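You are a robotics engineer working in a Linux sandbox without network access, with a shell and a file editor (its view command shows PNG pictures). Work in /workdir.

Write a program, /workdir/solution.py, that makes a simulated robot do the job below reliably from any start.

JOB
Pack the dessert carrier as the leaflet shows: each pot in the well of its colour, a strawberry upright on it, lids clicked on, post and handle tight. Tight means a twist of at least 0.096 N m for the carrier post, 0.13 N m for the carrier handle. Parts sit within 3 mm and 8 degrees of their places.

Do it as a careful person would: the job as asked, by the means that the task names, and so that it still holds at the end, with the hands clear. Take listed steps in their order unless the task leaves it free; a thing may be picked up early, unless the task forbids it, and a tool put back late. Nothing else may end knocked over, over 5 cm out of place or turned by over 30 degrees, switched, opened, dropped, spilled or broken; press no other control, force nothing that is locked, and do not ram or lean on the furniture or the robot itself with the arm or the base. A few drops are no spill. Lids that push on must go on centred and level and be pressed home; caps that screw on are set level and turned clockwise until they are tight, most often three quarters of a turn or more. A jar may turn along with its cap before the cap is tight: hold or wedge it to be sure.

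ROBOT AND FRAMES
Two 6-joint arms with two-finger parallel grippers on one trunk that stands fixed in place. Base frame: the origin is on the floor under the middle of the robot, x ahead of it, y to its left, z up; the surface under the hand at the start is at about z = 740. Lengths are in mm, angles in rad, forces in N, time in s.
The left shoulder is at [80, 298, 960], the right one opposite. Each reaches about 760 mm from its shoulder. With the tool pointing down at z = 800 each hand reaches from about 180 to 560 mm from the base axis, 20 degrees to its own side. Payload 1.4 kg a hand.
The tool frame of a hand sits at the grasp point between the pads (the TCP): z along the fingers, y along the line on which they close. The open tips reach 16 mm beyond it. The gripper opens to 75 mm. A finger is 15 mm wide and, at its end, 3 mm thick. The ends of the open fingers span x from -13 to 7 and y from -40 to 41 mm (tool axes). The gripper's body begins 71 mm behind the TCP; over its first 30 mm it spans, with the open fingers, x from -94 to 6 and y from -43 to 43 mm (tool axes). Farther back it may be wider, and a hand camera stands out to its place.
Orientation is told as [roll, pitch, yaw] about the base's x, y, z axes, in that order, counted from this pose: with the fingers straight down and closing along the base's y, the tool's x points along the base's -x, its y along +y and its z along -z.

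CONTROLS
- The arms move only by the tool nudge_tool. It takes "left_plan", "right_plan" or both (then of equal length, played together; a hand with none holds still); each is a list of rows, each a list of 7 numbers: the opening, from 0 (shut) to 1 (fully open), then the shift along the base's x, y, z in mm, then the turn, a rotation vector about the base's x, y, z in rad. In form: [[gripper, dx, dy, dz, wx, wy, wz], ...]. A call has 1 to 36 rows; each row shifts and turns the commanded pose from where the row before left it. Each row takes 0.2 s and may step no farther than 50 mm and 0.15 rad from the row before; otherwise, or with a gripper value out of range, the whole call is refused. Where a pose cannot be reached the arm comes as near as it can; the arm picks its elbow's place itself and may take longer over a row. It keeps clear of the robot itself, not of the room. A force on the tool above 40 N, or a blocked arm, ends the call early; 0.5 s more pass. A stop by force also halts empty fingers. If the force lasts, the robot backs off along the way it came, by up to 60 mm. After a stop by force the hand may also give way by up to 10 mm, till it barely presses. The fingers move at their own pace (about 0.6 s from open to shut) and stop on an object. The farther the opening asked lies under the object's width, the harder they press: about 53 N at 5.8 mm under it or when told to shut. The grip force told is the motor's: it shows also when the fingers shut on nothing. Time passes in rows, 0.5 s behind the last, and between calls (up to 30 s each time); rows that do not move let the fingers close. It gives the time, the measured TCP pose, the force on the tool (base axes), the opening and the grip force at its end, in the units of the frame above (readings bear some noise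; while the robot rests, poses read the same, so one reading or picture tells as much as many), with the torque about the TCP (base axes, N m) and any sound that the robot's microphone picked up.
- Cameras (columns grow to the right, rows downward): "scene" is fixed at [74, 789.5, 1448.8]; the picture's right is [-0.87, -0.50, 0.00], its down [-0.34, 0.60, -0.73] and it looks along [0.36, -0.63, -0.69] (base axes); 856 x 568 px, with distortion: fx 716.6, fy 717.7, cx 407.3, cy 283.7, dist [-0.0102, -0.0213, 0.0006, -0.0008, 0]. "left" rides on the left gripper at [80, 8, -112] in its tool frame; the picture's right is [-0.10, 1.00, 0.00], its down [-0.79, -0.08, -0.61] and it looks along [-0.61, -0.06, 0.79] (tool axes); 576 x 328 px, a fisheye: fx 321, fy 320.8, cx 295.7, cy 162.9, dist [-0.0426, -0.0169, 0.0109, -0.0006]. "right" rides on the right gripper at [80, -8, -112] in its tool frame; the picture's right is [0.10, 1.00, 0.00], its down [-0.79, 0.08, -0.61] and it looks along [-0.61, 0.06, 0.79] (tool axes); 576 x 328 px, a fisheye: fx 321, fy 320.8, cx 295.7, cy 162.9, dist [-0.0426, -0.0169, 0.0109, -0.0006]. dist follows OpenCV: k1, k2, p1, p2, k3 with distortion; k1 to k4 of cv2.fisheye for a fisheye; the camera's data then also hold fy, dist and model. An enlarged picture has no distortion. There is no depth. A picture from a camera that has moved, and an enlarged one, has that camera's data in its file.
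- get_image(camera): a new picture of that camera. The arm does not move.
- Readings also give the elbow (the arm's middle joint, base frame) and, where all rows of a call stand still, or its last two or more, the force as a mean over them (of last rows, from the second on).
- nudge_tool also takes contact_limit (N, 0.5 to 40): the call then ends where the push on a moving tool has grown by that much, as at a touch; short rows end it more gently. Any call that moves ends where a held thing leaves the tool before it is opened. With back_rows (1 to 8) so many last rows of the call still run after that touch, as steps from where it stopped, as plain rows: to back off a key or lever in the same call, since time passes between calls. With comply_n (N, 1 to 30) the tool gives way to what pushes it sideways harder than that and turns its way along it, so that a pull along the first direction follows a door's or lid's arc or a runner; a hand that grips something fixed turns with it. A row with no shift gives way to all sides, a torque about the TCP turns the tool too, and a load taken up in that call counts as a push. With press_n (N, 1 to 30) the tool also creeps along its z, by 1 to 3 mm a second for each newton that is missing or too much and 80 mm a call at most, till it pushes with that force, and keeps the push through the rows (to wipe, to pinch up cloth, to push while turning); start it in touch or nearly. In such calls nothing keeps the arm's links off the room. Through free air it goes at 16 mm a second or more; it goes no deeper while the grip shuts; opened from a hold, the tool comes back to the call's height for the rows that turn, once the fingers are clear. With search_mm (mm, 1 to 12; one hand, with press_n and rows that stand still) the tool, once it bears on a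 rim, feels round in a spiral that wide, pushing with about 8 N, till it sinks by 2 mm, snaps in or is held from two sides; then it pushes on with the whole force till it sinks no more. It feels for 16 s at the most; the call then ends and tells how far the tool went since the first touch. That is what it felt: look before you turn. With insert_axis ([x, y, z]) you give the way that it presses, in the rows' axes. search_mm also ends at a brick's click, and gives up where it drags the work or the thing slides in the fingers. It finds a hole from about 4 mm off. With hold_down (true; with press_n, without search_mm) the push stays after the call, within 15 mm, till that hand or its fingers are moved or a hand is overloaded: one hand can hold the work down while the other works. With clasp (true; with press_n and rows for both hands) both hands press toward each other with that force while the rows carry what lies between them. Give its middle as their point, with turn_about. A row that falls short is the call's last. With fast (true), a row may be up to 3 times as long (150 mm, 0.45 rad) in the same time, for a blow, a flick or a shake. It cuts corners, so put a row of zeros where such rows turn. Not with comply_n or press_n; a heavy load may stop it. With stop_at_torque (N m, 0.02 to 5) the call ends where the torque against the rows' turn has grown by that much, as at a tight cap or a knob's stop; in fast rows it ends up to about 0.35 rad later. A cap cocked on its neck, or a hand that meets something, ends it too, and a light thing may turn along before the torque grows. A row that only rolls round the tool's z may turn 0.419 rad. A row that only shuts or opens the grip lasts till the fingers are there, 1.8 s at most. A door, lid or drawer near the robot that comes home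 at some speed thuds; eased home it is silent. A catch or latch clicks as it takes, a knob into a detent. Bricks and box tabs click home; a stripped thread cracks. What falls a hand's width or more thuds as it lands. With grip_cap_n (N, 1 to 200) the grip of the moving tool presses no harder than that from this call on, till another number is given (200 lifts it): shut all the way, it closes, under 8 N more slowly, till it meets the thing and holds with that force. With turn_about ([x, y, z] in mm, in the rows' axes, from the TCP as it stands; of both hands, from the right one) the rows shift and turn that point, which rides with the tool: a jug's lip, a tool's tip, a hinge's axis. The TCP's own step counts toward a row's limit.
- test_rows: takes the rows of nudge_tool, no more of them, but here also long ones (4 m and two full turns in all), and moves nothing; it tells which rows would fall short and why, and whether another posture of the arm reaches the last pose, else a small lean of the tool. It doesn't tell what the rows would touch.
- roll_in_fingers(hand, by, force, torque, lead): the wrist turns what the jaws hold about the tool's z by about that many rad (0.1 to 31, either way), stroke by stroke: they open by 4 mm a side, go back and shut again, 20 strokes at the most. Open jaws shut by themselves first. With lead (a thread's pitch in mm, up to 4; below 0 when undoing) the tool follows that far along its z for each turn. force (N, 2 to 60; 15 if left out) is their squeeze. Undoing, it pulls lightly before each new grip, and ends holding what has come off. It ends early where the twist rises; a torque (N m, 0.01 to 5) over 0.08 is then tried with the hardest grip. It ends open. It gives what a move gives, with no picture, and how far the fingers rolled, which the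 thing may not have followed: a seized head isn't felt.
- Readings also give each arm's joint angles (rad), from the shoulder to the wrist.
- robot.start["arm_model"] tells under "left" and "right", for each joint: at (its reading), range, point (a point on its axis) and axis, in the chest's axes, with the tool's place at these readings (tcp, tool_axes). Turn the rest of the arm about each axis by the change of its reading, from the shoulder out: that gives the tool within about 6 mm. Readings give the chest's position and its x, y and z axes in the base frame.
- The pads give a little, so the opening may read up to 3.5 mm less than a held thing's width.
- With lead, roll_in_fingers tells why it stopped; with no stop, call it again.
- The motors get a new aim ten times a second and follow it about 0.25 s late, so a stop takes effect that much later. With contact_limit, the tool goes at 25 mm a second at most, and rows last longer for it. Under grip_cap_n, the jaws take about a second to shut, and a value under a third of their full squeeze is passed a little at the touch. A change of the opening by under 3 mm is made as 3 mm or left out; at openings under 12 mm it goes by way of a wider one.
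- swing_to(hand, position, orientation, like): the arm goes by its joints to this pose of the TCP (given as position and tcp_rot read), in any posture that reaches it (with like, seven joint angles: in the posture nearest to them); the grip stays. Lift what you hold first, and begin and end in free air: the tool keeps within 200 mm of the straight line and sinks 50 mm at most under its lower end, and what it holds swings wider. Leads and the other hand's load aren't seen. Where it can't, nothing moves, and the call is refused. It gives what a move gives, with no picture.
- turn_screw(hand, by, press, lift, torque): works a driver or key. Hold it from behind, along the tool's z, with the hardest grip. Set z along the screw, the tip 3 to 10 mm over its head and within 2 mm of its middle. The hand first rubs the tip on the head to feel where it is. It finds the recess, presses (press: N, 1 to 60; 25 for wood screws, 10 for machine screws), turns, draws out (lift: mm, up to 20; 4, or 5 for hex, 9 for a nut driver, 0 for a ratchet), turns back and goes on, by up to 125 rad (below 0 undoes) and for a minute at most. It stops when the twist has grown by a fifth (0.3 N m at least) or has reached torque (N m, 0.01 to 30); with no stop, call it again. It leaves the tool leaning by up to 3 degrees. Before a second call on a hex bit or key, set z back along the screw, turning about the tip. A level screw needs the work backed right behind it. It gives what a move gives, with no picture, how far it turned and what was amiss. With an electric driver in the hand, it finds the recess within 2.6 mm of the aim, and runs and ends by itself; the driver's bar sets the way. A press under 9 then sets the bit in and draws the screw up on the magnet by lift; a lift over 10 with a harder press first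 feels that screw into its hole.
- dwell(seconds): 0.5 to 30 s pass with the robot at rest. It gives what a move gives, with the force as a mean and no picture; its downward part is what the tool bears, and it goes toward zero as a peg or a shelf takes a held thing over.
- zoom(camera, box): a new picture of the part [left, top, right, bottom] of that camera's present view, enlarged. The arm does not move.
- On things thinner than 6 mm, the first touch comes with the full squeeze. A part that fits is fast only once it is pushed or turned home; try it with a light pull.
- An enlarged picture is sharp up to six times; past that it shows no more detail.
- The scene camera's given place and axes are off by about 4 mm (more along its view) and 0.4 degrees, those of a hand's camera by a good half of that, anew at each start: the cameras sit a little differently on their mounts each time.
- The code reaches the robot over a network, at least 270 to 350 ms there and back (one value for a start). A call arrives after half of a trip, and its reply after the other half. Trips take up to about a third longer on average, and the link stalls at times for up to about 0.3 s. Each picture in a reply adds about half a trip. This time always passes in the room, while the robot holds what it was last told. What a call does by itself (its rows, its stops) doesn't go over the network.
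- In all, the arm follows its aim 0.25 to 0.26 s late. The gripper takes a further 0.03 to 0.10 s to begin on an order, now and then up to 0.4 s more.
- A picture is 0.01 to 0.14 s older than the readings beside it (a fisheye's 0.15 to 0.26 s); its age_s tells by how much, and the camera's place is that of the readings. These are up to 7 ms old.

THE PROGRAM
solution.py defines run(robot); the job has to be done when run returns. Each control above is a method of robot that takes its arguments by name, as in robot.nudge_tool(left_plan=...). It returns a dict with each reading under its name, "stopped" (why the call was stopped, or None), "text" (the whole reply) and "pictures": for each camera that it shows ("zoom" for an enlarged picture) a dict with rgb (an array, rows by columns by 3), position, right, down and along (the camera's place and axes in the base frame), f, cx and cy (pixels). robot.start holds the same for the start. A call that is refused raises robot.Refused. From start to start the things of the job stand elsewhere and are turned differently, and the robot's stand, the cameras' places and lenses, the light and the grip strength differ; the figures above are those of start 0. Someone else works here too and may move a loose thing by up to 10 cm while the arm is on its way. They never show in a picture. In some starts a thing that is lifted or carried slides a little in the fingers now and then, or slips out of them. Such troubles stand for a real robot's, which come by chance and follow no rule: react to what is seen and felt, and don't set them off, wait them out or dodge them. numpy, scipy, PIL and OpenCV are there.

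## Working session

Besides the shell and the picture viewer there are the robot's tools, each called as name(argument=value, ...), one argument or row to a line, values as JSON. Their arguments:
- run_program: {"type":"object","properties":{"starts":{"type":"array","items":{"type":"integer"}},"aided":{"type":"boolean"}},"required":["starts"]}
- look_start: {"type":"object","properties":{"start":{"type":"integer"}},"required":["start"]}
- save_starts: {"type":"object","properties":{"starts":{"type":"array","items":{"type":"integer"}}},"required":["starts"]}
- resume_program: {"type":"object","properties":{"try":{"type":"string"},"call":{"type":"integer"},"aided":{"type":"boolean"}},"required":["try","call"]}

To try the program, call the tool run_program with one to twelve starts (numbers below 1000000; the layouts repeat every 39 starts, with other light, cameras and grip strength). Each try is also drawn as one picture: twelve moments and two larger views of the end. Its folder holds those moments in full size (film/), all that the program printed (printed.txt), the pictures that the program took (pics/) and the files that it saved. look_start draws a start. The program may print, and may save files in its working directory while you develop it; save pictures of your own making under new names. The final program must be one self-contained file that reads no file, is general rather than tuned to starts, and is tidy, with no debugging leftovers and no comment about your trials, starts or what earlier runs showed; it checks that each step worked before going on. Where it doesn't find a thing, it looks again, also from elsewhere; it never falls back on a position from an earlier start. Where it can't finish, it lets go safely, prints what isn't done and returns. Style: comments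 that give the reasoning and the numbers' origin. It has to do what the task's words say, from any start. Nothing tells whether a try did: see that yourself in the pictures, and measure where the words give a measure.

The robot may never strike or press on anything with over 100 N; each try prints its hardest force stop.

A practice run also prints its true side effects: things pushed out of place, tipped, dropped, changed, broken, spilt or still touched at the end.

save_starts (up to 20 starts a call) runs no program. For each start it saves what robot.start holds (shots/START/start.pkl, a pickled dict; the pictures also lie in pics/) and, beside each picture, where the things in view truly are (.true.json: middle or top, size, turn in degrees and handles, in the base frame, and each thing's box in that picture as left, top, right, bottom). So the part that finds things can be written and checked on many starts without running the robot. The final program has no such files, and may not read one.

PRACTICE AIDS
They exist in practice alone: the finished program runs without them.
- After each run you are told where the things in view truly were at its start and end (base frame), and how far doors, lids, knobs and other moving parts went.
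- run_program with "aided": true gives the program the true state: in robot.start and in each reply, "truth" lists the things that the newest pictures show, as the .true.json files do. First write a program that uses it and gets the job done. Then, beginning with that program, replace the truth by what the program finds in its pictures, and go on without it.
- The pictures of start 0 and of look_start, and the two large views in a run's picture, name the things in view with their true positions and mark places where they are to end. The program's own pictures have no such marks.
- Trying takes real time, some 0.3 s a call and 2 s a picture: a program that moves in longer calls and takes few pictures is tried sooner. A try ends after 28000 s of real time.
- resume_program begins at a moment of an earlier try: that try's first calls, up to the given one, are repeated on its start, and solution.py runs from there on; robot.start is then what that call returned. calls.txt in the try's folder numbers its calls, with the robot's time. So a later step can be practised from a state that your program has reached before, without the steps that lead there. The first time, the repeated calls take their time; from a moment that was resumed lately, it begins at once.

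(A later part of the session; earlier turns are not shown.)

```bash
cd /workdir; wc -l src/*.py; cat modes.py; cat mk.sh; cat log_tail.py | head -80
```

```text
    86 src/a_geom.py
   278 src/b_vision.py
   396 src/c_arm.py
   213 src/d_things.py
   366 src/e_world.py
   657 src/f_hands.py
   339 src/g_job.py
    74 src/h_run.py
  2409 total
import dv,sys
M=eval(sys.argv[1]); T=int(sys.argv[2]) if len(sys.argv)>2 else 2; R=sys.argv[3] if len(sys.argv)>3 else ''
open('/workdir/ex12.py','w').write(f'''

TRIES={T}; RESUME='/workdir/runs/{R}'
MODES={[(dv.start(s)['right_position']+dv.start(s)['left_position'],m) for s,m in M.items()]!r}
def dev_steps(W,S):
    p=np.r_[W.robot.start.get('right_position',[0]*3),W.robot.start.get('left_position',[0]*3)]; mode=next((m for q,m in MODES if norm(p-q)<8),'all')
    if hasattr(W,'dev_last'): S=S[[n for n,_ in S].index(W.dev_last)+1:]; mode=MODES[0][1] if MODES else 'all'
    if mode=='tip':
        def tip():
            t=min(W.loose(BERRY),key=lambda t:norm(t.frame[:2,3]-(299,314))); a=W.arms[0]; W.use(a); a.opening=39
            for yaw in YAWS[::4]:
                for lean in (0.26,-0.3):
                    g=W.hovering(a,t.frame@grasp(GRIPS[BERRY],yaw,lean))
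                    if W.roomy(a,g,15): W.travel(a,g); keep('tip',a.look(),t.frame)
        return [S[0],('tip',tip)]
    if mode=='grip':
        def around_it(kind):
            t=min(W.loose(kind),key=lambda t:abs(norm(t.frame[:2,3]-W.arms[int(t.frame[1,3]<0)].root[:2])-370)); a=W.arms[int(t.frame[1,3]<0)]
            sh=grasps(GRIPS[kind],YAWS); c=W.rate_pick(a,t,t.frame@sh)+LEAN_COSTS[:,None]; g=sh[np.unravel_index(c.argmin(),c.shape)]
            GRIPS[kind]=GRIPS[kind]._replace(force=1); W.take(a,t,g); a.held=None; return a,a.width
        def row(a,w,n=1,**k):
            for j in range(1):
                r=W.robot.nudge_tool(**{{a.name+'_plan':[[w/75,0,0,.1*(-1)**i,0,0,0] for i in range(2*n)] if n else [[w/75,0,0,0,0,0,0]]}},**k); a.read(r)
            return f"{{a.width}}/{{a.squeeze}}"
        def wait(a): a.read(W.robot.dwell(seconds=.5)); return f"{{a.width}}/{{a.squeeze}}"
        def done(a,kind): a.grip(GRIPS[kind].opening); W.move(a,backed(a.tool(),60),16)
        def pos():
            a,w=around_it(BERRY); say('EXP pos',w); o=w+.6
            for rep in range(22):
                row(a,o+5,0,grip_cap_n=200); r=row(a,o,0); f=a.squeeze; say('E pos',round(o,1),r,row(a,o,1) if f>1.2 else '')
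                o+=np.clip((f-2.4)/2.3,-.6,.6)
            done(a,BERRY)
        def cap(kind,c,n):
            a,w=around_it(kind); say('EXP cap',kind.name,w)
            for rep in range(n):
                row(a,w+9+rep%5*.7,0,grip_cap_n=200); say('E cap',kind.name[:3],c,row(a,0,0,grip_cap_n=c),row(a,0,1))
            done(a,kind)
        return [S[0],('e1',pos),('e2',lambda:cap(BERRY,1,20)),('e3',lambda:cap(LID,2,8)),S[-1]]
    if mode[:4]=='drop':
        rng=np.random.default_rng(int(abs(p).sum()*10)); P=list(POTS.values()); rng.shuffle(P); D=[]
        def drop(kind,onbase):
            a=W.fetch(kind); t=a.held; g=raised(a.tool(),40)
            if onbase: g=g.copy(); g[:3,3]=W.base.frame[:3,3]+[*rng.uniform(-60,60,2),g[2,3]-TABLE+25]; g=W.put_poses(t,upright(*g[:2,3],TABLE+100)); g=g[a.room(a.solve(g)).argmax()]
            g=nudged(g,np.r_[0,0,0,rng.uniform(.25,.5)*heading(rng.uniform(0,7))])
            if a.room(a.solve(g))<0: g=raised(a.tool(),40)
            W.travel(a,g); a.held=None; a.opening=OPEN; to=(W.base.frame[:3,3]-g[:3,3])*[1,1,0]; to=to/norm(to)*50
            a.glide(a.line(a.tool(),shifted(a.tool(),to+UP*10))) or a.grip(OPEN); D.append(kind); W.move(a,a.above(a.tool(),960),30)
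        def views():
            W.robot.dwell(seconds=10); T={{}}
            for a in W.arms:
                for pl in LOOKOUTS:
                    keep('again',*W.scan(a,[pl]))
                    for t in LOG.L[-1][2].get('truth') or []: T[(t['name'],tuple(t['centre']))]=t
            W.dev_truth=list(T.values())
        def close():
            for t in W.dev_truth:
                if t.get('tilt',0)>5 and 'handle' not in t['name']:
                    c=np.array(t['centre']); a=min(W.arms,key=lambda a:norm(a.root[:2]-c[:2])); W.use(a); say('FALLEN',t['name'],t['centre'],t['tilt'],t['yaw'])
                    for turn in(-1.2,0,1.2):
                        g=W.eyeing(a,c,turn,1010,0.3)
                        if g is not None: W.travel(a,g); keep('close '+t['name'],a.look(),t)
        kinds=[POST,PACK,P[0],P[1],BERRY,BERRY,LID,LID]; on=rng.permutation(8)<2
        if mode=='drop1': on[:]=0; on[0]=1
        def safe(f,*a):
            def g():
                try: f(*a)
                except Trouble as e: say('TROUBLE',e); [setattr(a,'held',None) for a in W.arms]
            return g
        return [S[0],*[(f'drop {{k}}',safe(drop,K,o)) for k,(K,o) in enumerate(zip(kinds,on))],('views',safe(views)),('close',safe(close))]
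    pick={{'lid':lambda n:'find' in n or 'yellow' in n or 'brown' in n,'handle':lambda n:not any(w in n for w in('pot','pack')),'base':lambda n:any(w in n for w in('find','base','post')),'all':lambda n:True,'fruit':lambda n:'find' in n or 'pot' in n,'find':lambda n:'find' in n}}[mode]
    return [s for s in S if pick(s[0]) or 'back' in s[0]]
''')
#!/bin/sh
cat src/*.py "$@" log_tail.py > solution.py && python3 -m py_compile solution.py && wc -l solution.py


import pickle as _pk, time as _tm, traceback as _tb
np.set_printoptions(linewidth=200,suppress=True,precision=2)
class _Log:
    def __init__(s,r): s._r=r; s.start=r.start; s.Refused=r.Refused; s.L=[('start',{},r.start)]; s.f=open('dev.txt','w'); s.k=open('keep.pkl','wb')
    def __getattr__(s,n):
        f=getattr(s._r,n)
        def g(**k):
            r=f(**k); s.L.append((n,k,{a:b for a,b in r.items() if a not in('pictures','text')}))
            if r.get('stopped'): s.say('STOPPED',n,r['stopped'])
            if r.get('heard'): s.say('SOUND',r['heard'])
            if 'short by' in r.get('text',''): s.say('SHORT',r['text'][r['text'].index('short by')-90:][:120])
            return r
        return g
    def say(s,*a): print(len(s.L)-1,*a,file=s.f,flush=True)
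DEG=np.array([1,1,1,57.3,57.3,57.3])
def keep(tag,v,*more): _pk.dump((f'{len(LOG.L)-1} '+tag,v.arm.name,v.picture,v.q,v.opening,v.arm.mount.copy(),v.arm.errors.copy(),v.arm.table,*more),LOG.k)
_run=run
def run(robot):
    global say,KEEP,LOG
    L=LOG=_Log(robot); say=L.say; KEEP=[]; t=_tm.time()
    if RESUME.endswith('.pkl'):
        def init(s,r):
            s.__dict__.update(restore(RESUME).__dict__)
            for t in s.sighted+s.packed: t.inspected=False
            for a in s.arms: a.motors=getattr(a,'motors',a.q); a.snapped=False; a.aimed=getattr(a,'aimed',a.forward(a.command))
        Packer.__init__=init
    try: _run(L)
    except Exception: say(_tb.format_exc()); print(_tb.format_exc()[-700:])
    finally:
        _pk.dump(L.L,open('log.pkl','wb')); L.k.close(); print('real',round(_tm.time()-t),'cpu',round(_tm.process_time()),'calls',len(L.L),'MB',__import__('resource').getrusage(0).ru_maxrss//1024)

import copyreg as _cr, os as _os
class _P(_pk.Pickler):
    def persistent_id(s,o):
        if o is LOG: return ('robot',)
        if isinstance(o,Kind) and o.upright is not o: return ('tilted',_KINDS.index(o.upright),round(np.degrees(np.arccos(o.lying[2,2].clip(-1,1)))))
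        if isinstance(o,Kind): return ('kind',_KINDS.index(o))
        if isinstance(o,type) and o.__name__ in globals() and globals()[o.__name__] is o and o.__module__==Kind.__module__: return ('cls',o.__name__)
        if isinstance(o,View): return ('none',)
class _U(_pk.Unpickler):
    def persistent_load(s,p): return {'tilted':lambda:tilted(_KINDS[p[1]],p[2]),'robot':lambda:LOG,'kind':lambda:_KINDS[p[1]],'cls':lambda:globals()[p[1]],'none':lambda:None}[p[0]]()
_KINDS=[BASE,POST,PACK,*POTS.values(),BERRY,LID,DISC,LAID_HANDLE,HANDLE]+[k for k in list(globals().values()) if isinstance(k,Kind)]
def checkpoint(W,tag):
    say('CKPT',tag,LOG.L[-1][2].get('t')); W.dev_last=tag
    with open(f'ck_{len(LOG.L)-1}.pkl','wb') as f: _P(f).dump(W)
def restore(path): return _U(open(path,'rb')).load()
```

```bash
cd /workdir; cat src/h_run.py src/g_job.py
```

```text
    def steps(self):
        """The leaflet's steps in their order, each with what it is to bring about."""
        def in_well(kind, colour):
            return lambda: self.put_in(kind, self.well(colour))

        return [("find the parts", self.survey),
                ("account for all of them", self.take_stock),
                ("bring the base within reach", self.draw_base_near),
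                ("clear the ground round the base", self.clear_round_base),
                ("put the post on", lambda: self.put_in(POST)),
                ("tighten the post", lambda: self.tighten(POST)),
                ("put the cool pack over the post", lambda: self.put_in(PACK)),
                *((f"put the {colour} pot in its well", in_well(POTS[colour], colour)) for colour in FLAVOURS),
                *((f"put a strawberry on the {colour} pot", in_well(BERRY, colour)) for colour in FLAVOURS),
                *((f"click a lid onto the {colour} pot", in_well(LID, colour)) for colour in FLAVOURS),
                ("put the keeper disc on", lambda: self.put_in(DISC)),
                ("put the handle on", self.put_handle_on),
                ("tighten the handle", lambda: self.tighten(HANDLE)),
                ("draw the hands back", lambda: self.park(*self.arms))]

    def withdraw(self, keep_hold):
        """Get the hands clear after a step has failed; a part in hand is kept, or set down on the table."""
        for arm in self.arms:
            if arm.held and not self.still_holds(arm):
                arm.held = None
            if arm.held and arm.held in (self.base, *self.packed):
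                self.let_go(arm)
            if arm.tool()[2, 3] < 950:
                self.move(arm, arm.above(arm.tool(), 960), 14)
        for arm in self.arms:
            if arm.held and (not keep_hold or arm.held.kind in (DISC, LAID_HANDLE)):  # the disc would hide the base
                self.put_down(arm)

    def attempt(self, step):
        """Do a step; gives the last trouble if it fails.

        A part in hand gets a second try at once; all other tries begin with a fresh look at everything.
        """
        trouble = None
        for tried in range(TRIES):
            try:
                if tried:
                    self.withdraw(keep_hold=tried % 2)
                if tried > any(arm.held for arm in self.arms) and self.base:
                    self.resurvey()
                step()
                return None
            except (Trouble, self.robot.Refused) as error:
                trouble = error
                say("TROUBLE", error)  # DEV
                print("T", len(LOG.L), error)  # DEV
        return trouble


TRIES = 5


def run(robot):
    packer = Packer(robot)
    steps = packer.steps()
    steps = dev_steps(packer, steps)  # DEV
    for index, (_, step) in enumerate(steps):
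        trouble = packer.attempt(step)
        checkpoint(packer, _)  # DEV
        if trouble:
            try:
                packer.withdraw(keep_hold=False)
                packer.park(*packer.arms)
            except (Trouble, robot.Refused) as error:
                print(f"The hands could not be drawn back: {error}.")
            print(f"Stopped because {trouble}. Not done: {'; '.join(name for name, _ in steps[index:])}.")
            return
    print("The carrier is packed.")

# ------------------------------------------------------------------- the job

class Fitting(NamedTuple):
    """How a part goes on, in mm: its seat's height in the base's frame, and heights above that seat."""
    seat: float
    clear: float   # to pass over what it goes onto
    entry: float   # where it meets the rim of its hole
    within: float  # how exactly it has to be aimed there
    slack: float = 3.0  # how far from its seat it may be seen afterwards


FITTINGS = {POST: Fitting(PLATE_TOP, 12, 12, 0.7), PACK: Fitting(PLATE_TOP, 121, POST_SHOULDER, 1.0),
            **dict.fromkeys(POTS.values(), Fitting(PLATE_TOP, 12.3, 9.4, 1.5)),
            BERRY: Fitting(PLATE_TOP + FLUFF_TOP, 8.5, 0, 0.9, 2.2), LID: Fitting(PLATE_TOP + 51, 31, 9, 0.8),
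            DISC: Fitting(106.3, 29, 29, 0.7, 7), HANDLE: Fitting(124.3, 12, 12, 0.7)}
# N m: half as much again as the job asks, since the joints' friction blurs the reading.
TWIST = {POST: 0.17, HANDLE: 0.2}
# rad a row. A stop comes a row late: on the smooth post the pads slip, but the handle has to be turned slowly.
TURN_STEP = {POST: 0.088, HANDLE: 0.035}
LEAST_TURN = 6 * np.pi  # both threads run for four turns: what sticks much sooner is cocked, not tight
BASE_WEIGHT = 7.5  # N
TOWER = Body(rounded_box((78, 78, 124), 30, (0, 0, 0)))  # the room that the packed carrier takes


def strokes(costs):
    """From the costs of the poses at YAWS: the cost and the angle of the best clockwise stroke from each."""
    worst = np.maximum.accumulate([np.roll(costs, k, axis=-1) for k in range(19)])[1:]
    scores = np.moveaxis(worst, 0, -1) + 0.3 * np.arange(17, -1, -1)
    return scores.min(-1), YAWS[scores.argmin(-1) + 1]


class Packer(Hands):
    """The steps of the leaflet."""

    def sweeping(self, shift):
        """The ground that the base sweeps on a shift."""
        centre, *plan = column(self.base.solids()[0])
        return [(centre + share * shift, *plan) for share in np.linspace(0, 1, 8)]

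    def base_site(self):
        """The shift that brings the base within easy reach of both arms, and the things that lie in its way."""
        plate, light = column(self.base.solids()[0]), self.light_things()
        taken = ~self.table_top() & (norm(GRID - plate[0]) < 420) & (beside(GRID, plate) > 14)
        for thing in light:
            taken &= norm(GRID - thing.frame[:2, 3]) > thing.kind.radius + 16
        points = np.vstack([[thing.frame[:2, 3] for thing in light] or np.zeros((0, 2)), GRID[taken]])
        needed = np.r_[[thing.kind.radius + 12 for thing in light], np.full(taken.sum(), 6)]
        needed = np.minimum(needed, beside(points, plate) - 2)  # what is close already may stay so
        best = np.inf, None
        for shift in sorted(around(240)[::3, ::3].reshape(-1, 2), key=norm):
            reach = np.array([norm(plate[0] + shift - arm.root[:2]) for arm in self.arms])
            # Beyond 470 mm an arm can't give the handle half a turn; each thing moved is some risk.
            cost = ((np.maximum(reach - 450, 0) / 60) ** 2).sum() + 20 * (reach.min() > 470) + 1.5 * shift.any() + norm(shift) / 200
            if cost < best[0]:
                met = np.min([beside(points, one) for one in self.sweeping(shift)], 0) < needed
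                if not met[len(light):].any() and cost + 1.5 * met.sum() < best[0]:
                    best = cost + 1.5 * met.sum(), (shift, list(itertools.compress(light, met)))
        say("site", round(best[0], 1), plate[0], best[1][0], [t.kind.name for t in best[1][1]])  # DEV
        return best[1]

    def draw_base_near(self):
        """If the base stands too far off, clear its way and carry it by its stud, just off the table."""
        self.empty_hands()
        shapes = grasps(GRIPS[BASE], YAWS)
        for _ in range(4):
            shift, in_way = self.base_site()
            if not shift.any():
                return
            goal = shifted(self.base.frame, [*shift, 0])
            for thing in in_way:
                self.put_down(self.fetch(thing.kind, chosen=thing), avoid=self.sweeping(shift))
            costs = np.array([self.rate_pick(arm, self.base, self.base.frame @ shapes)
                              + self.rate(arm, goal @ shapes, OPEN / 2, self.columns([self.base]), lambda t: [backed(t, 60)])
                              for arm in self.arms])
            arm, shape = self.choose(costs + LEAN_COSTS[:, None], shapes, self.base)
            if self.take(arm, self.base, shape):
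                self.note_lifted(self.base)
                start, end = arm.tool(), shifted(arm.tool(), [*shift, 0])
                stations = [start, raised(start, 10), raised(end, 10), end]
                path = np.vstack([arm.q, arm.q, *(arm.line(*leg) for leg in itertools.pairwise(stations))])
                path = np.vstack([path, path[-1], path[-1]])
                borne = np.minimum(np.arange(len(path)), np.arange(len(path))[::-1]).clip(0, 3) / 3
                bear = [arm.push(q, -BASE_WEIGHT * share, self.base.hold[:3, 3]) for q, share in zip(path, borne)]
                done = arm.follow(path, False, bear)
                say("carried", done, gap(arm.tool(), end) * DEG, arm.force, arm.width)  # DEV
                self.let_go(arm, 70)
                self.move_base(upright(*self.base.frame[:2, 3], yaw=yaw_of(self.base.frame)))
                self.sight_base(arm.look())
                if norm(gap(self.base.frame, goal)[:2]) < 15:
                    return
        raise Trouble("the carrier base could not be brought within reach")

    def clear_round_base(self):
        """Set aside, while the hand can still get at them, the things that the packed carrier would hem in."""
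        tower = [column(body) for body in placed([TOWER], self.base.frame)]
        for thing in self.loose():
            tools = thing.frame @ grasps(GRIPS[thing.kind], GRIPS[thing.kind].yaws)
            if min(self.rate_pick(arm, thing, tools, tower, self.loose()).min() for arm in self.arms) >= BLOCKED:
                try:
                    self.put_down(self.fetch(thing.kind, chosen=thing), avoid=tower)
                except OutOfReach:  # its neighbours are in the way; they will be gone in its turn
                    pass

    def rate_seat(self, arm, kind, seat, tools):
        """The cost of putting a part on its seat from each of some poses, and of its first turn if it has a thread."""
        costs = self.rate_put(arm, kind, self.base.frame @ seat, tools, FITTINGS[kind].clear)
        return strokes(costs)[0] if kind in TWIST else costs

    def uses(self, kind, seat):
        tools = self.base.frame @ seat @ grasps(GRIPS[kind], YAWS)
        blind = (kind is PACK) * (LEANS > 0.6)  # from over the post, a camera that leans more looks past the base
        slant = (kind is BERRY) * 4 * LEANS.clip(0)  # no hole guides a berry, and the steeper the view the truer the aim
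        return np.array([self.rate_seat(arm, kind, seat, tools).min(1) + BLOCKED * blind + slant for arm in self.arms])

    def best_turn(self, arm, kind, seat, tools):
        """Which of the poses at YAWS is best for putting a part on its seat."""
        # Most of the base is in view when the camera looks inward over the well.
        costs = self.rate_seat(arm, kind, seat, tools) - 0.01 * (tools[:, :3, 0] @ self.base.frame[:3, :3] @ (seat[:3, 3] * [1, 1, 0]))
        say("put", round(costs.min(), 1), costs.argmin())  # DEV
        if costs.min() > BLOCKED - 1:
            raise Trouble(f"the place of the {kind.name} is out of reach")
        return costs.argmin()

    def sight_under(self, view, thing):
        """The base's pose for the work with a part; the disc hides it, so there the sighting before has to do."""
        return self.base.latest if thing.kind is DISC else self.sight_base(view, thing)

    def present(self, arm, seat):
        """Bring the held part over its seat and measure both; gives the pose to put it in."""
        thing, target = arm.held, self.base.frame @ seat
        tools = self.put_poses(thing, target)
        k = self.best_turn(arm, thing.kind, seat, tools)
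        hover = raised(tools[k], FITTINGS[thing.kind].clear + 16)
        self.travel(arm, hover if thing.kind is DISC else self.overlooking(arm, hover, target))
        self.check_hold(arm)
        view = arm.look()
        self.sight_held(view)
        target = self.sight_under(view, thing) @ seat @ upright(0, 0, 0, YAWS[k])
        hover = raised(target @ inv(thing.hold), FITTINGS[thing.kind].clear + 14)
        if norm(gap(hover, arm.tool())[:2]) > 4:
            self.move(arm, hover, 25)
        return target

    def rehearse(self, kind, seat, uses):
        """Sight the base with an empty hand from where the part will be put on; that arm alone is then fit for it."""
        part = self.search(kind)[0]
        picks = [self.rate_pick(arm, part, part.frame @ grasps(GRIPS[kind], YAWS)).min(1).clip(0, 4) for arm in self.arms]
        k, lean = np.unravel_index((uses + picks + LEAN_COSTS).argmin(), uses.shape)
        arm, tools = self.arms[k], self.base.frame @ seat @ grasps(GRIPS[kind], YAWS)[lean]
        self.use(arm)
        arm.opening = OPEN
        hover = raised(tools[self.best_turn(arm, kind, seat, tools)], FITTINGS[kind].clear + 16)
        self.travel(arm, self.overlooking(arm, hover, self.base.frame))
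        self.sight_base(arm.look())
        uses[1 - k] = BLOCKED

    def overlooking(self, arm, tool, target):
        """The pose drawn back toward its camera's side until the camera sees the base under the target."""
        foot, back = np.r_[target[:2, 3], TABLE + PLATE_TOP], tool[:3, 0] * [1, 1, 0]
        for _ in range(10):
            _, down, along = apply(inv(tool @ arm.mount), foot)
            further = shifted(tool, 10 * back / norm(back))
            if down / along > -0.33 or not self.roomy(arm, further, 12):
                break
            tool = further
        return tool

    def release(self, arm, seat):
        """Let go of a part at its seat, and see that it has come to rest there."""
        thing = self.let_go(arm, 60)
        thing.seat = seat @ upright(0, 0, 0, yaw_of(thing.frame) - yaw_of(self.base.frame))
        thing.frame = self.base.frame @ thing.seat
        self.packed.append(thing)
        if thing.kind in TWIST:
            return
        view = arm.look()
        base = self.sight_under(view, thing)
        thing.frame = base @ thing.seat
        fit = self.sight(view, thing, (3, 0.4 if thing.kind is BERRY else 2, 0.01, 0))  # a berry can't hang on a rim
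        if fit.support < 0.55:
            fit = best_fit([fit, self.sight(view, thing, (8, 5, 0.1, 0), reaches=(24, 12, 6, 3, 2))])
        miss = gap(inv(base) @ fit.frame, thing.seat)
        say("CHECK", thing.kind.name, round(fit.support, 2), fit.count, miss * DEG)  # DEV
        keep("check " + thing.kind.name, view, fit.frame, fit.seen)  # DEV
        if fit.support < 0.35:
            self.packed.remove(thing)
            if thing.kind in FALLS:
                self.recover(thing)
                if thing in self.sighted and norm((thing.frame - base @ seat)[:2, 3]) < 30:  # it is there, but askew
                    self.forget(thing)
                    thing.seat = inv(self.base.frame) @ thing.frame
                    self.packed.append(thing)
            raise Trouble(f"the {thing.kind.name} has not stayed in its place")
        if norm(miss[:2]) > FITTINGS[thing.kind].slack or miss[2] > 4.5 or norm(miss[3:5]) > 0.1:
            thing.seat = nudged(thing.seat, miss)
            self.move_base(self.base.frame)
            raise Trouble(f"the {thing.kind.name} is not well in its place")

    def put_in(self, kind, at=(0, 0)):
        """Put a part on its seat: the one in hand or askew there from a try before, or else one from the table."""
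        fitting = FITTINGS[kind]
        seat = pose((*at[:2], fitting.seat))
        arm = self.empty_hands(but=kind)
        if arm is None:
            askew = next((one for one in self.packed if one.kind is kind and norm((one.seat - seat)[:2, 3]) < 30), None)
            uses = self.uses(kind, seat)
            if kind is DISC and not askew:
                self.rehearse(kind, seat, uses)
            arm = self.fetch(kind, uses[..., None], askew)
        target = self.present(arm, seat)
        arm.snapped = False
        self.lower(arm, target, fitting.entry, fitting.within)
        if kind is BERRY:
            self.centre_by_touch(arm, target)
        elif kind is LID:
            self.click(arm, target)
        elif kind in TWIST:
            self.start_thread(arm, target)
        elif self.height_over(arm, target) > 3:
            raise Trouble(f"the {kind.name} does not go all the way down")
        self.release(arm, seat)

    def centre_by_touch(self, arm, target):
        """A picture tells poorly how far along the line of sight a berry is; the height at which it touches down does."""
        for _ in range(2):
            # Pressed lightly on the fluff it reads 0.8 mm low, and the arm's give hides a quarter of any error.
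            error = (self.height_over(arm, target) + 0.8) / 0.75
            if abs(error) < 1.5:
                return
            ray = arm.held.hold[:3, 3] - arm.mount[:3, 3]
            arm.held.hold = shifted(arm.held.hold, -ray * np.clip(error, -4, 4) / (arm.tool()[2, :3] @ ray))
            self.lower(arm, target, within=FITTINGS[BERRY].within)

    def click(self, arm, target):
        """Press a lid home, which takes about 12 N. On its pot it no longer bends, so it can be gripped firmly."""
        point = arm.held.hold[:3, 3]
        arm.grip(0, 25)
        for force in (6, 9, 12, 15, 18, 22):
            if not arm.snapped and self.height_over(arm, target) > -6:
                q = arm.dipped(point, apply(arm.tool(), point)[2] - 1)
                arm.follow([q, q], False, arm.push(q, force, point))
                say("press", force, gap(arm.tool() @ arm.held.hold, target) * DEG, arm.force, arm.width, arm.snapped)  # DEV
        if not arm.snapped:
            raise Trouble("the lid does not click on")

    def turn(self, arm, target, push):
        """Turn the held part clockwise as far as the arm goes; gives the angle at which it came tight, if it did."""
        thing = arm.held
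        now = arm.tool() @ thing.hold
        target = pose((*target[:2, 3], now[2, 3] - 0.3), target[:3, :3]) @ upright(0, 0, 0, yaw_of(now) - yaw_of(target))
        angle = strokes(self.rate(arm, self.put_poses(thing, target), GRIPS[thing.kind].width + 9, self.columns([thing]),
                                  lambda t: [backed(t, 25), backed(t, 60)]))[1][0]
        path = arm.solve(self.put_poses(thing, target, -np.linspace(0, angle, int(angle / TURN_STEP[thing.kind]) + 2)[1:]))
        done = arm.follow(path, False, [arm.push(q, push, thing.hold[:3, 3]) for q in path], stop_at_torque=TWIST[thing.kind])
        say("turn", round(np.degrees(angle)), done, gap(arm.tool() @ thing.hold, target) * DEG, arm.force, arm.torque, arm.width, arm.reply[arm.name + "_torque"], (arm.command - arm.q) * 1e3)  # DEV
        turned = abs(gap(arm.tool() @ thing.hold, target)[5])
        thing.turned += turned
        return np.inf if done else turned

    def start_thread(self, arm, target):
        arm.held.turned = 0.0
        self.turn(arm, target, 4)
        before = self.height_over(arm, target)
        point = arm.held.hold[:3, 3]
        arm.follow([arm.dipped(point, target[2, 3] + before + 7)] * 2, False)
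        say("pull", round(before, 1), round(self.height_over(arm, target), 1), arm.force)  # DEV
        if self.height_over(arm, target) > before + 4.5:
            raise Trouble(f"the {arm.held.kind.name} has not caught its thread")

    def tighten(self, kind):
        """Turn a part on, stroke by stroke, until it has come tight and a fresh stroke finds it so at once."""
        self.empty_hands()
        thing = next(one for one in self.packed if one.kind is kind)
        shapes, angles = grasps(GRIPS[kind], YAWS), [np.inf]
        for _ in range(24):
            costs = np.array([strokes(self.rate_pick(arm, thing, thing.frame @ shapes))[0] for arm in self.arms])
            arm, shape = self.choose(costs + LEAN_COSTS[:, None] + BLOCKED * ~np.isin(YAWS, GRIPS[kind].yaws), shapes, thing)
            if self.take(arm, thing, shape):
                angles.append(self.turn(arm, thing.frame, 3))
                self.let_go(arm, 40)
                thing.seat = pose(thing.seat[:3, 3]) @ upright(0, 0, 0, yaw_of(thing.frame) - yaw_of(self.base.frame))
                self.move_base(self.base.frame)
                if angles[-2] < np.inf and angles[-1] < 0.45 and thing.turned > LEAST_TURN:
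                    return
        raise Trouble(f"the {kind.name} does not come tight")

    def stand_handle(self):
        """The handle lies on its side. One hand holds it up by its bar's end, and the other takes it from the top."""
        giver = self.fetch(LAID_HANDLE, BLOCKED * np.r_[0, 0, np.ones(len(SPARE_HOLDS))])
        taker = self.arms[giver is self.arms[0]]
        self.sight_held(giver.look())
        hold = giver.held.hold @ HANDLE_LYING
        # The taker's fingers widen away from its camera, so the camera goes to the giver's end of the bar.
        shape = grasp(GRIPS[HANDLE], np.pi * (inv(hold)[0, 3] > 0), 0.0)
        meeting = self.meeting({giver: inv(hold), taker: shape})
        self.travel(giver, meeting @ inv(hold))
        self.check_hold(giver)
        handle = Thing(HANDLE, giver.tool() @ hold, 0)
        taker.opening = GRIPS[HANDLE].opening
        self.travel(taker, backed(handle.frame @ shape, 140))
        self.move(taker, backed(handle.frame @ shape, LOOK_BACK), 25)
        fingers = placed(hand_screens(giver.width), giver.tool())
        view = taker.look()
        fit = locate(view, HANDLE, handle.frame, (4, 4, 0.02, 0.02), (14, 8, 4, 2), fingers)
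        say("offer", round(fit.support, 2), fit.count, fit.x * DEG)  # DEV
        keep("offer", view, fit.frame, fit.seen)  # DEV
        handle.frame = fit.frame
        if not self.reach_for(taker, handle, shape, (2, 2, 0.01, 0.02), fingers):
            raise Trouble("the handle could not be passed from hand to hand")
        self.kinds = KINDS + [HANDLE]
        self.let_go(giver, 110)
        self.park(giver)
        uses = self.uses(HANDLE, pose(UP * FITTINGS[HANDLE].seat))
        say("uses", uses)  # DEV
        if uses[self.arms.index(taker), LEANS == 0] > uses.min() + 2:
            self.put_down(taker, self.arms[uses.min(1).argmin()])

    def put_handle_on(self):
        if self.wanted(HANDLE) and self.search(HANDLE, LAID_HANDLE)[0].kind is LAID_HANDLE:
            self.stand_handle()
        self.put_in(HANDLE)

    def meeting(self, shapes):
        """A pose in the air that both arms can hold, each from its own side."""
        axes = np.array([rot(yaw * UP) @ rot([roll, 0, 0]) @ rot([0, pitch, 0]) for yaw in YAWS[::2]
                         for roll in np.arange(-1.2, 1.3, 0.3) for pitch in (-0.5, -0.25, 0, 0.25, 0.5)])
        frames = np.array([pose((x, y, z), one) for x in (300, 360, 420) for y in (-80, 0, 80) for z in (950, 1000) for one in axes])
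        room, apart = np.inf, 0
        for arm, shape in shapes.items():
            for back in (0, 140):
                room = np.minimum(room, arm.room(arm.solve(backed(frames @ shape, back))))
            apart = apart - arm.side * (frames @ shape @ pose(-TCP_FROM_WRIST))[:, 1, 3]
        score = 2.5 * np.minimum(room, 0.3) + np.minimum(apart - 200, 0) / 300 + 0.1 * frames[:, 2, 2]
        for k in np.argsort(-score)[:200]:
            if room[k] > 0 and all(self.roomy(arm, frames[k] @ shape, 29) for arm, shape in shapes.items()):
                say("meeting", frames[k], room[k], apart[k])  # DEV
                return frames[k]
        raise Trouble("the hands can't meet")
```

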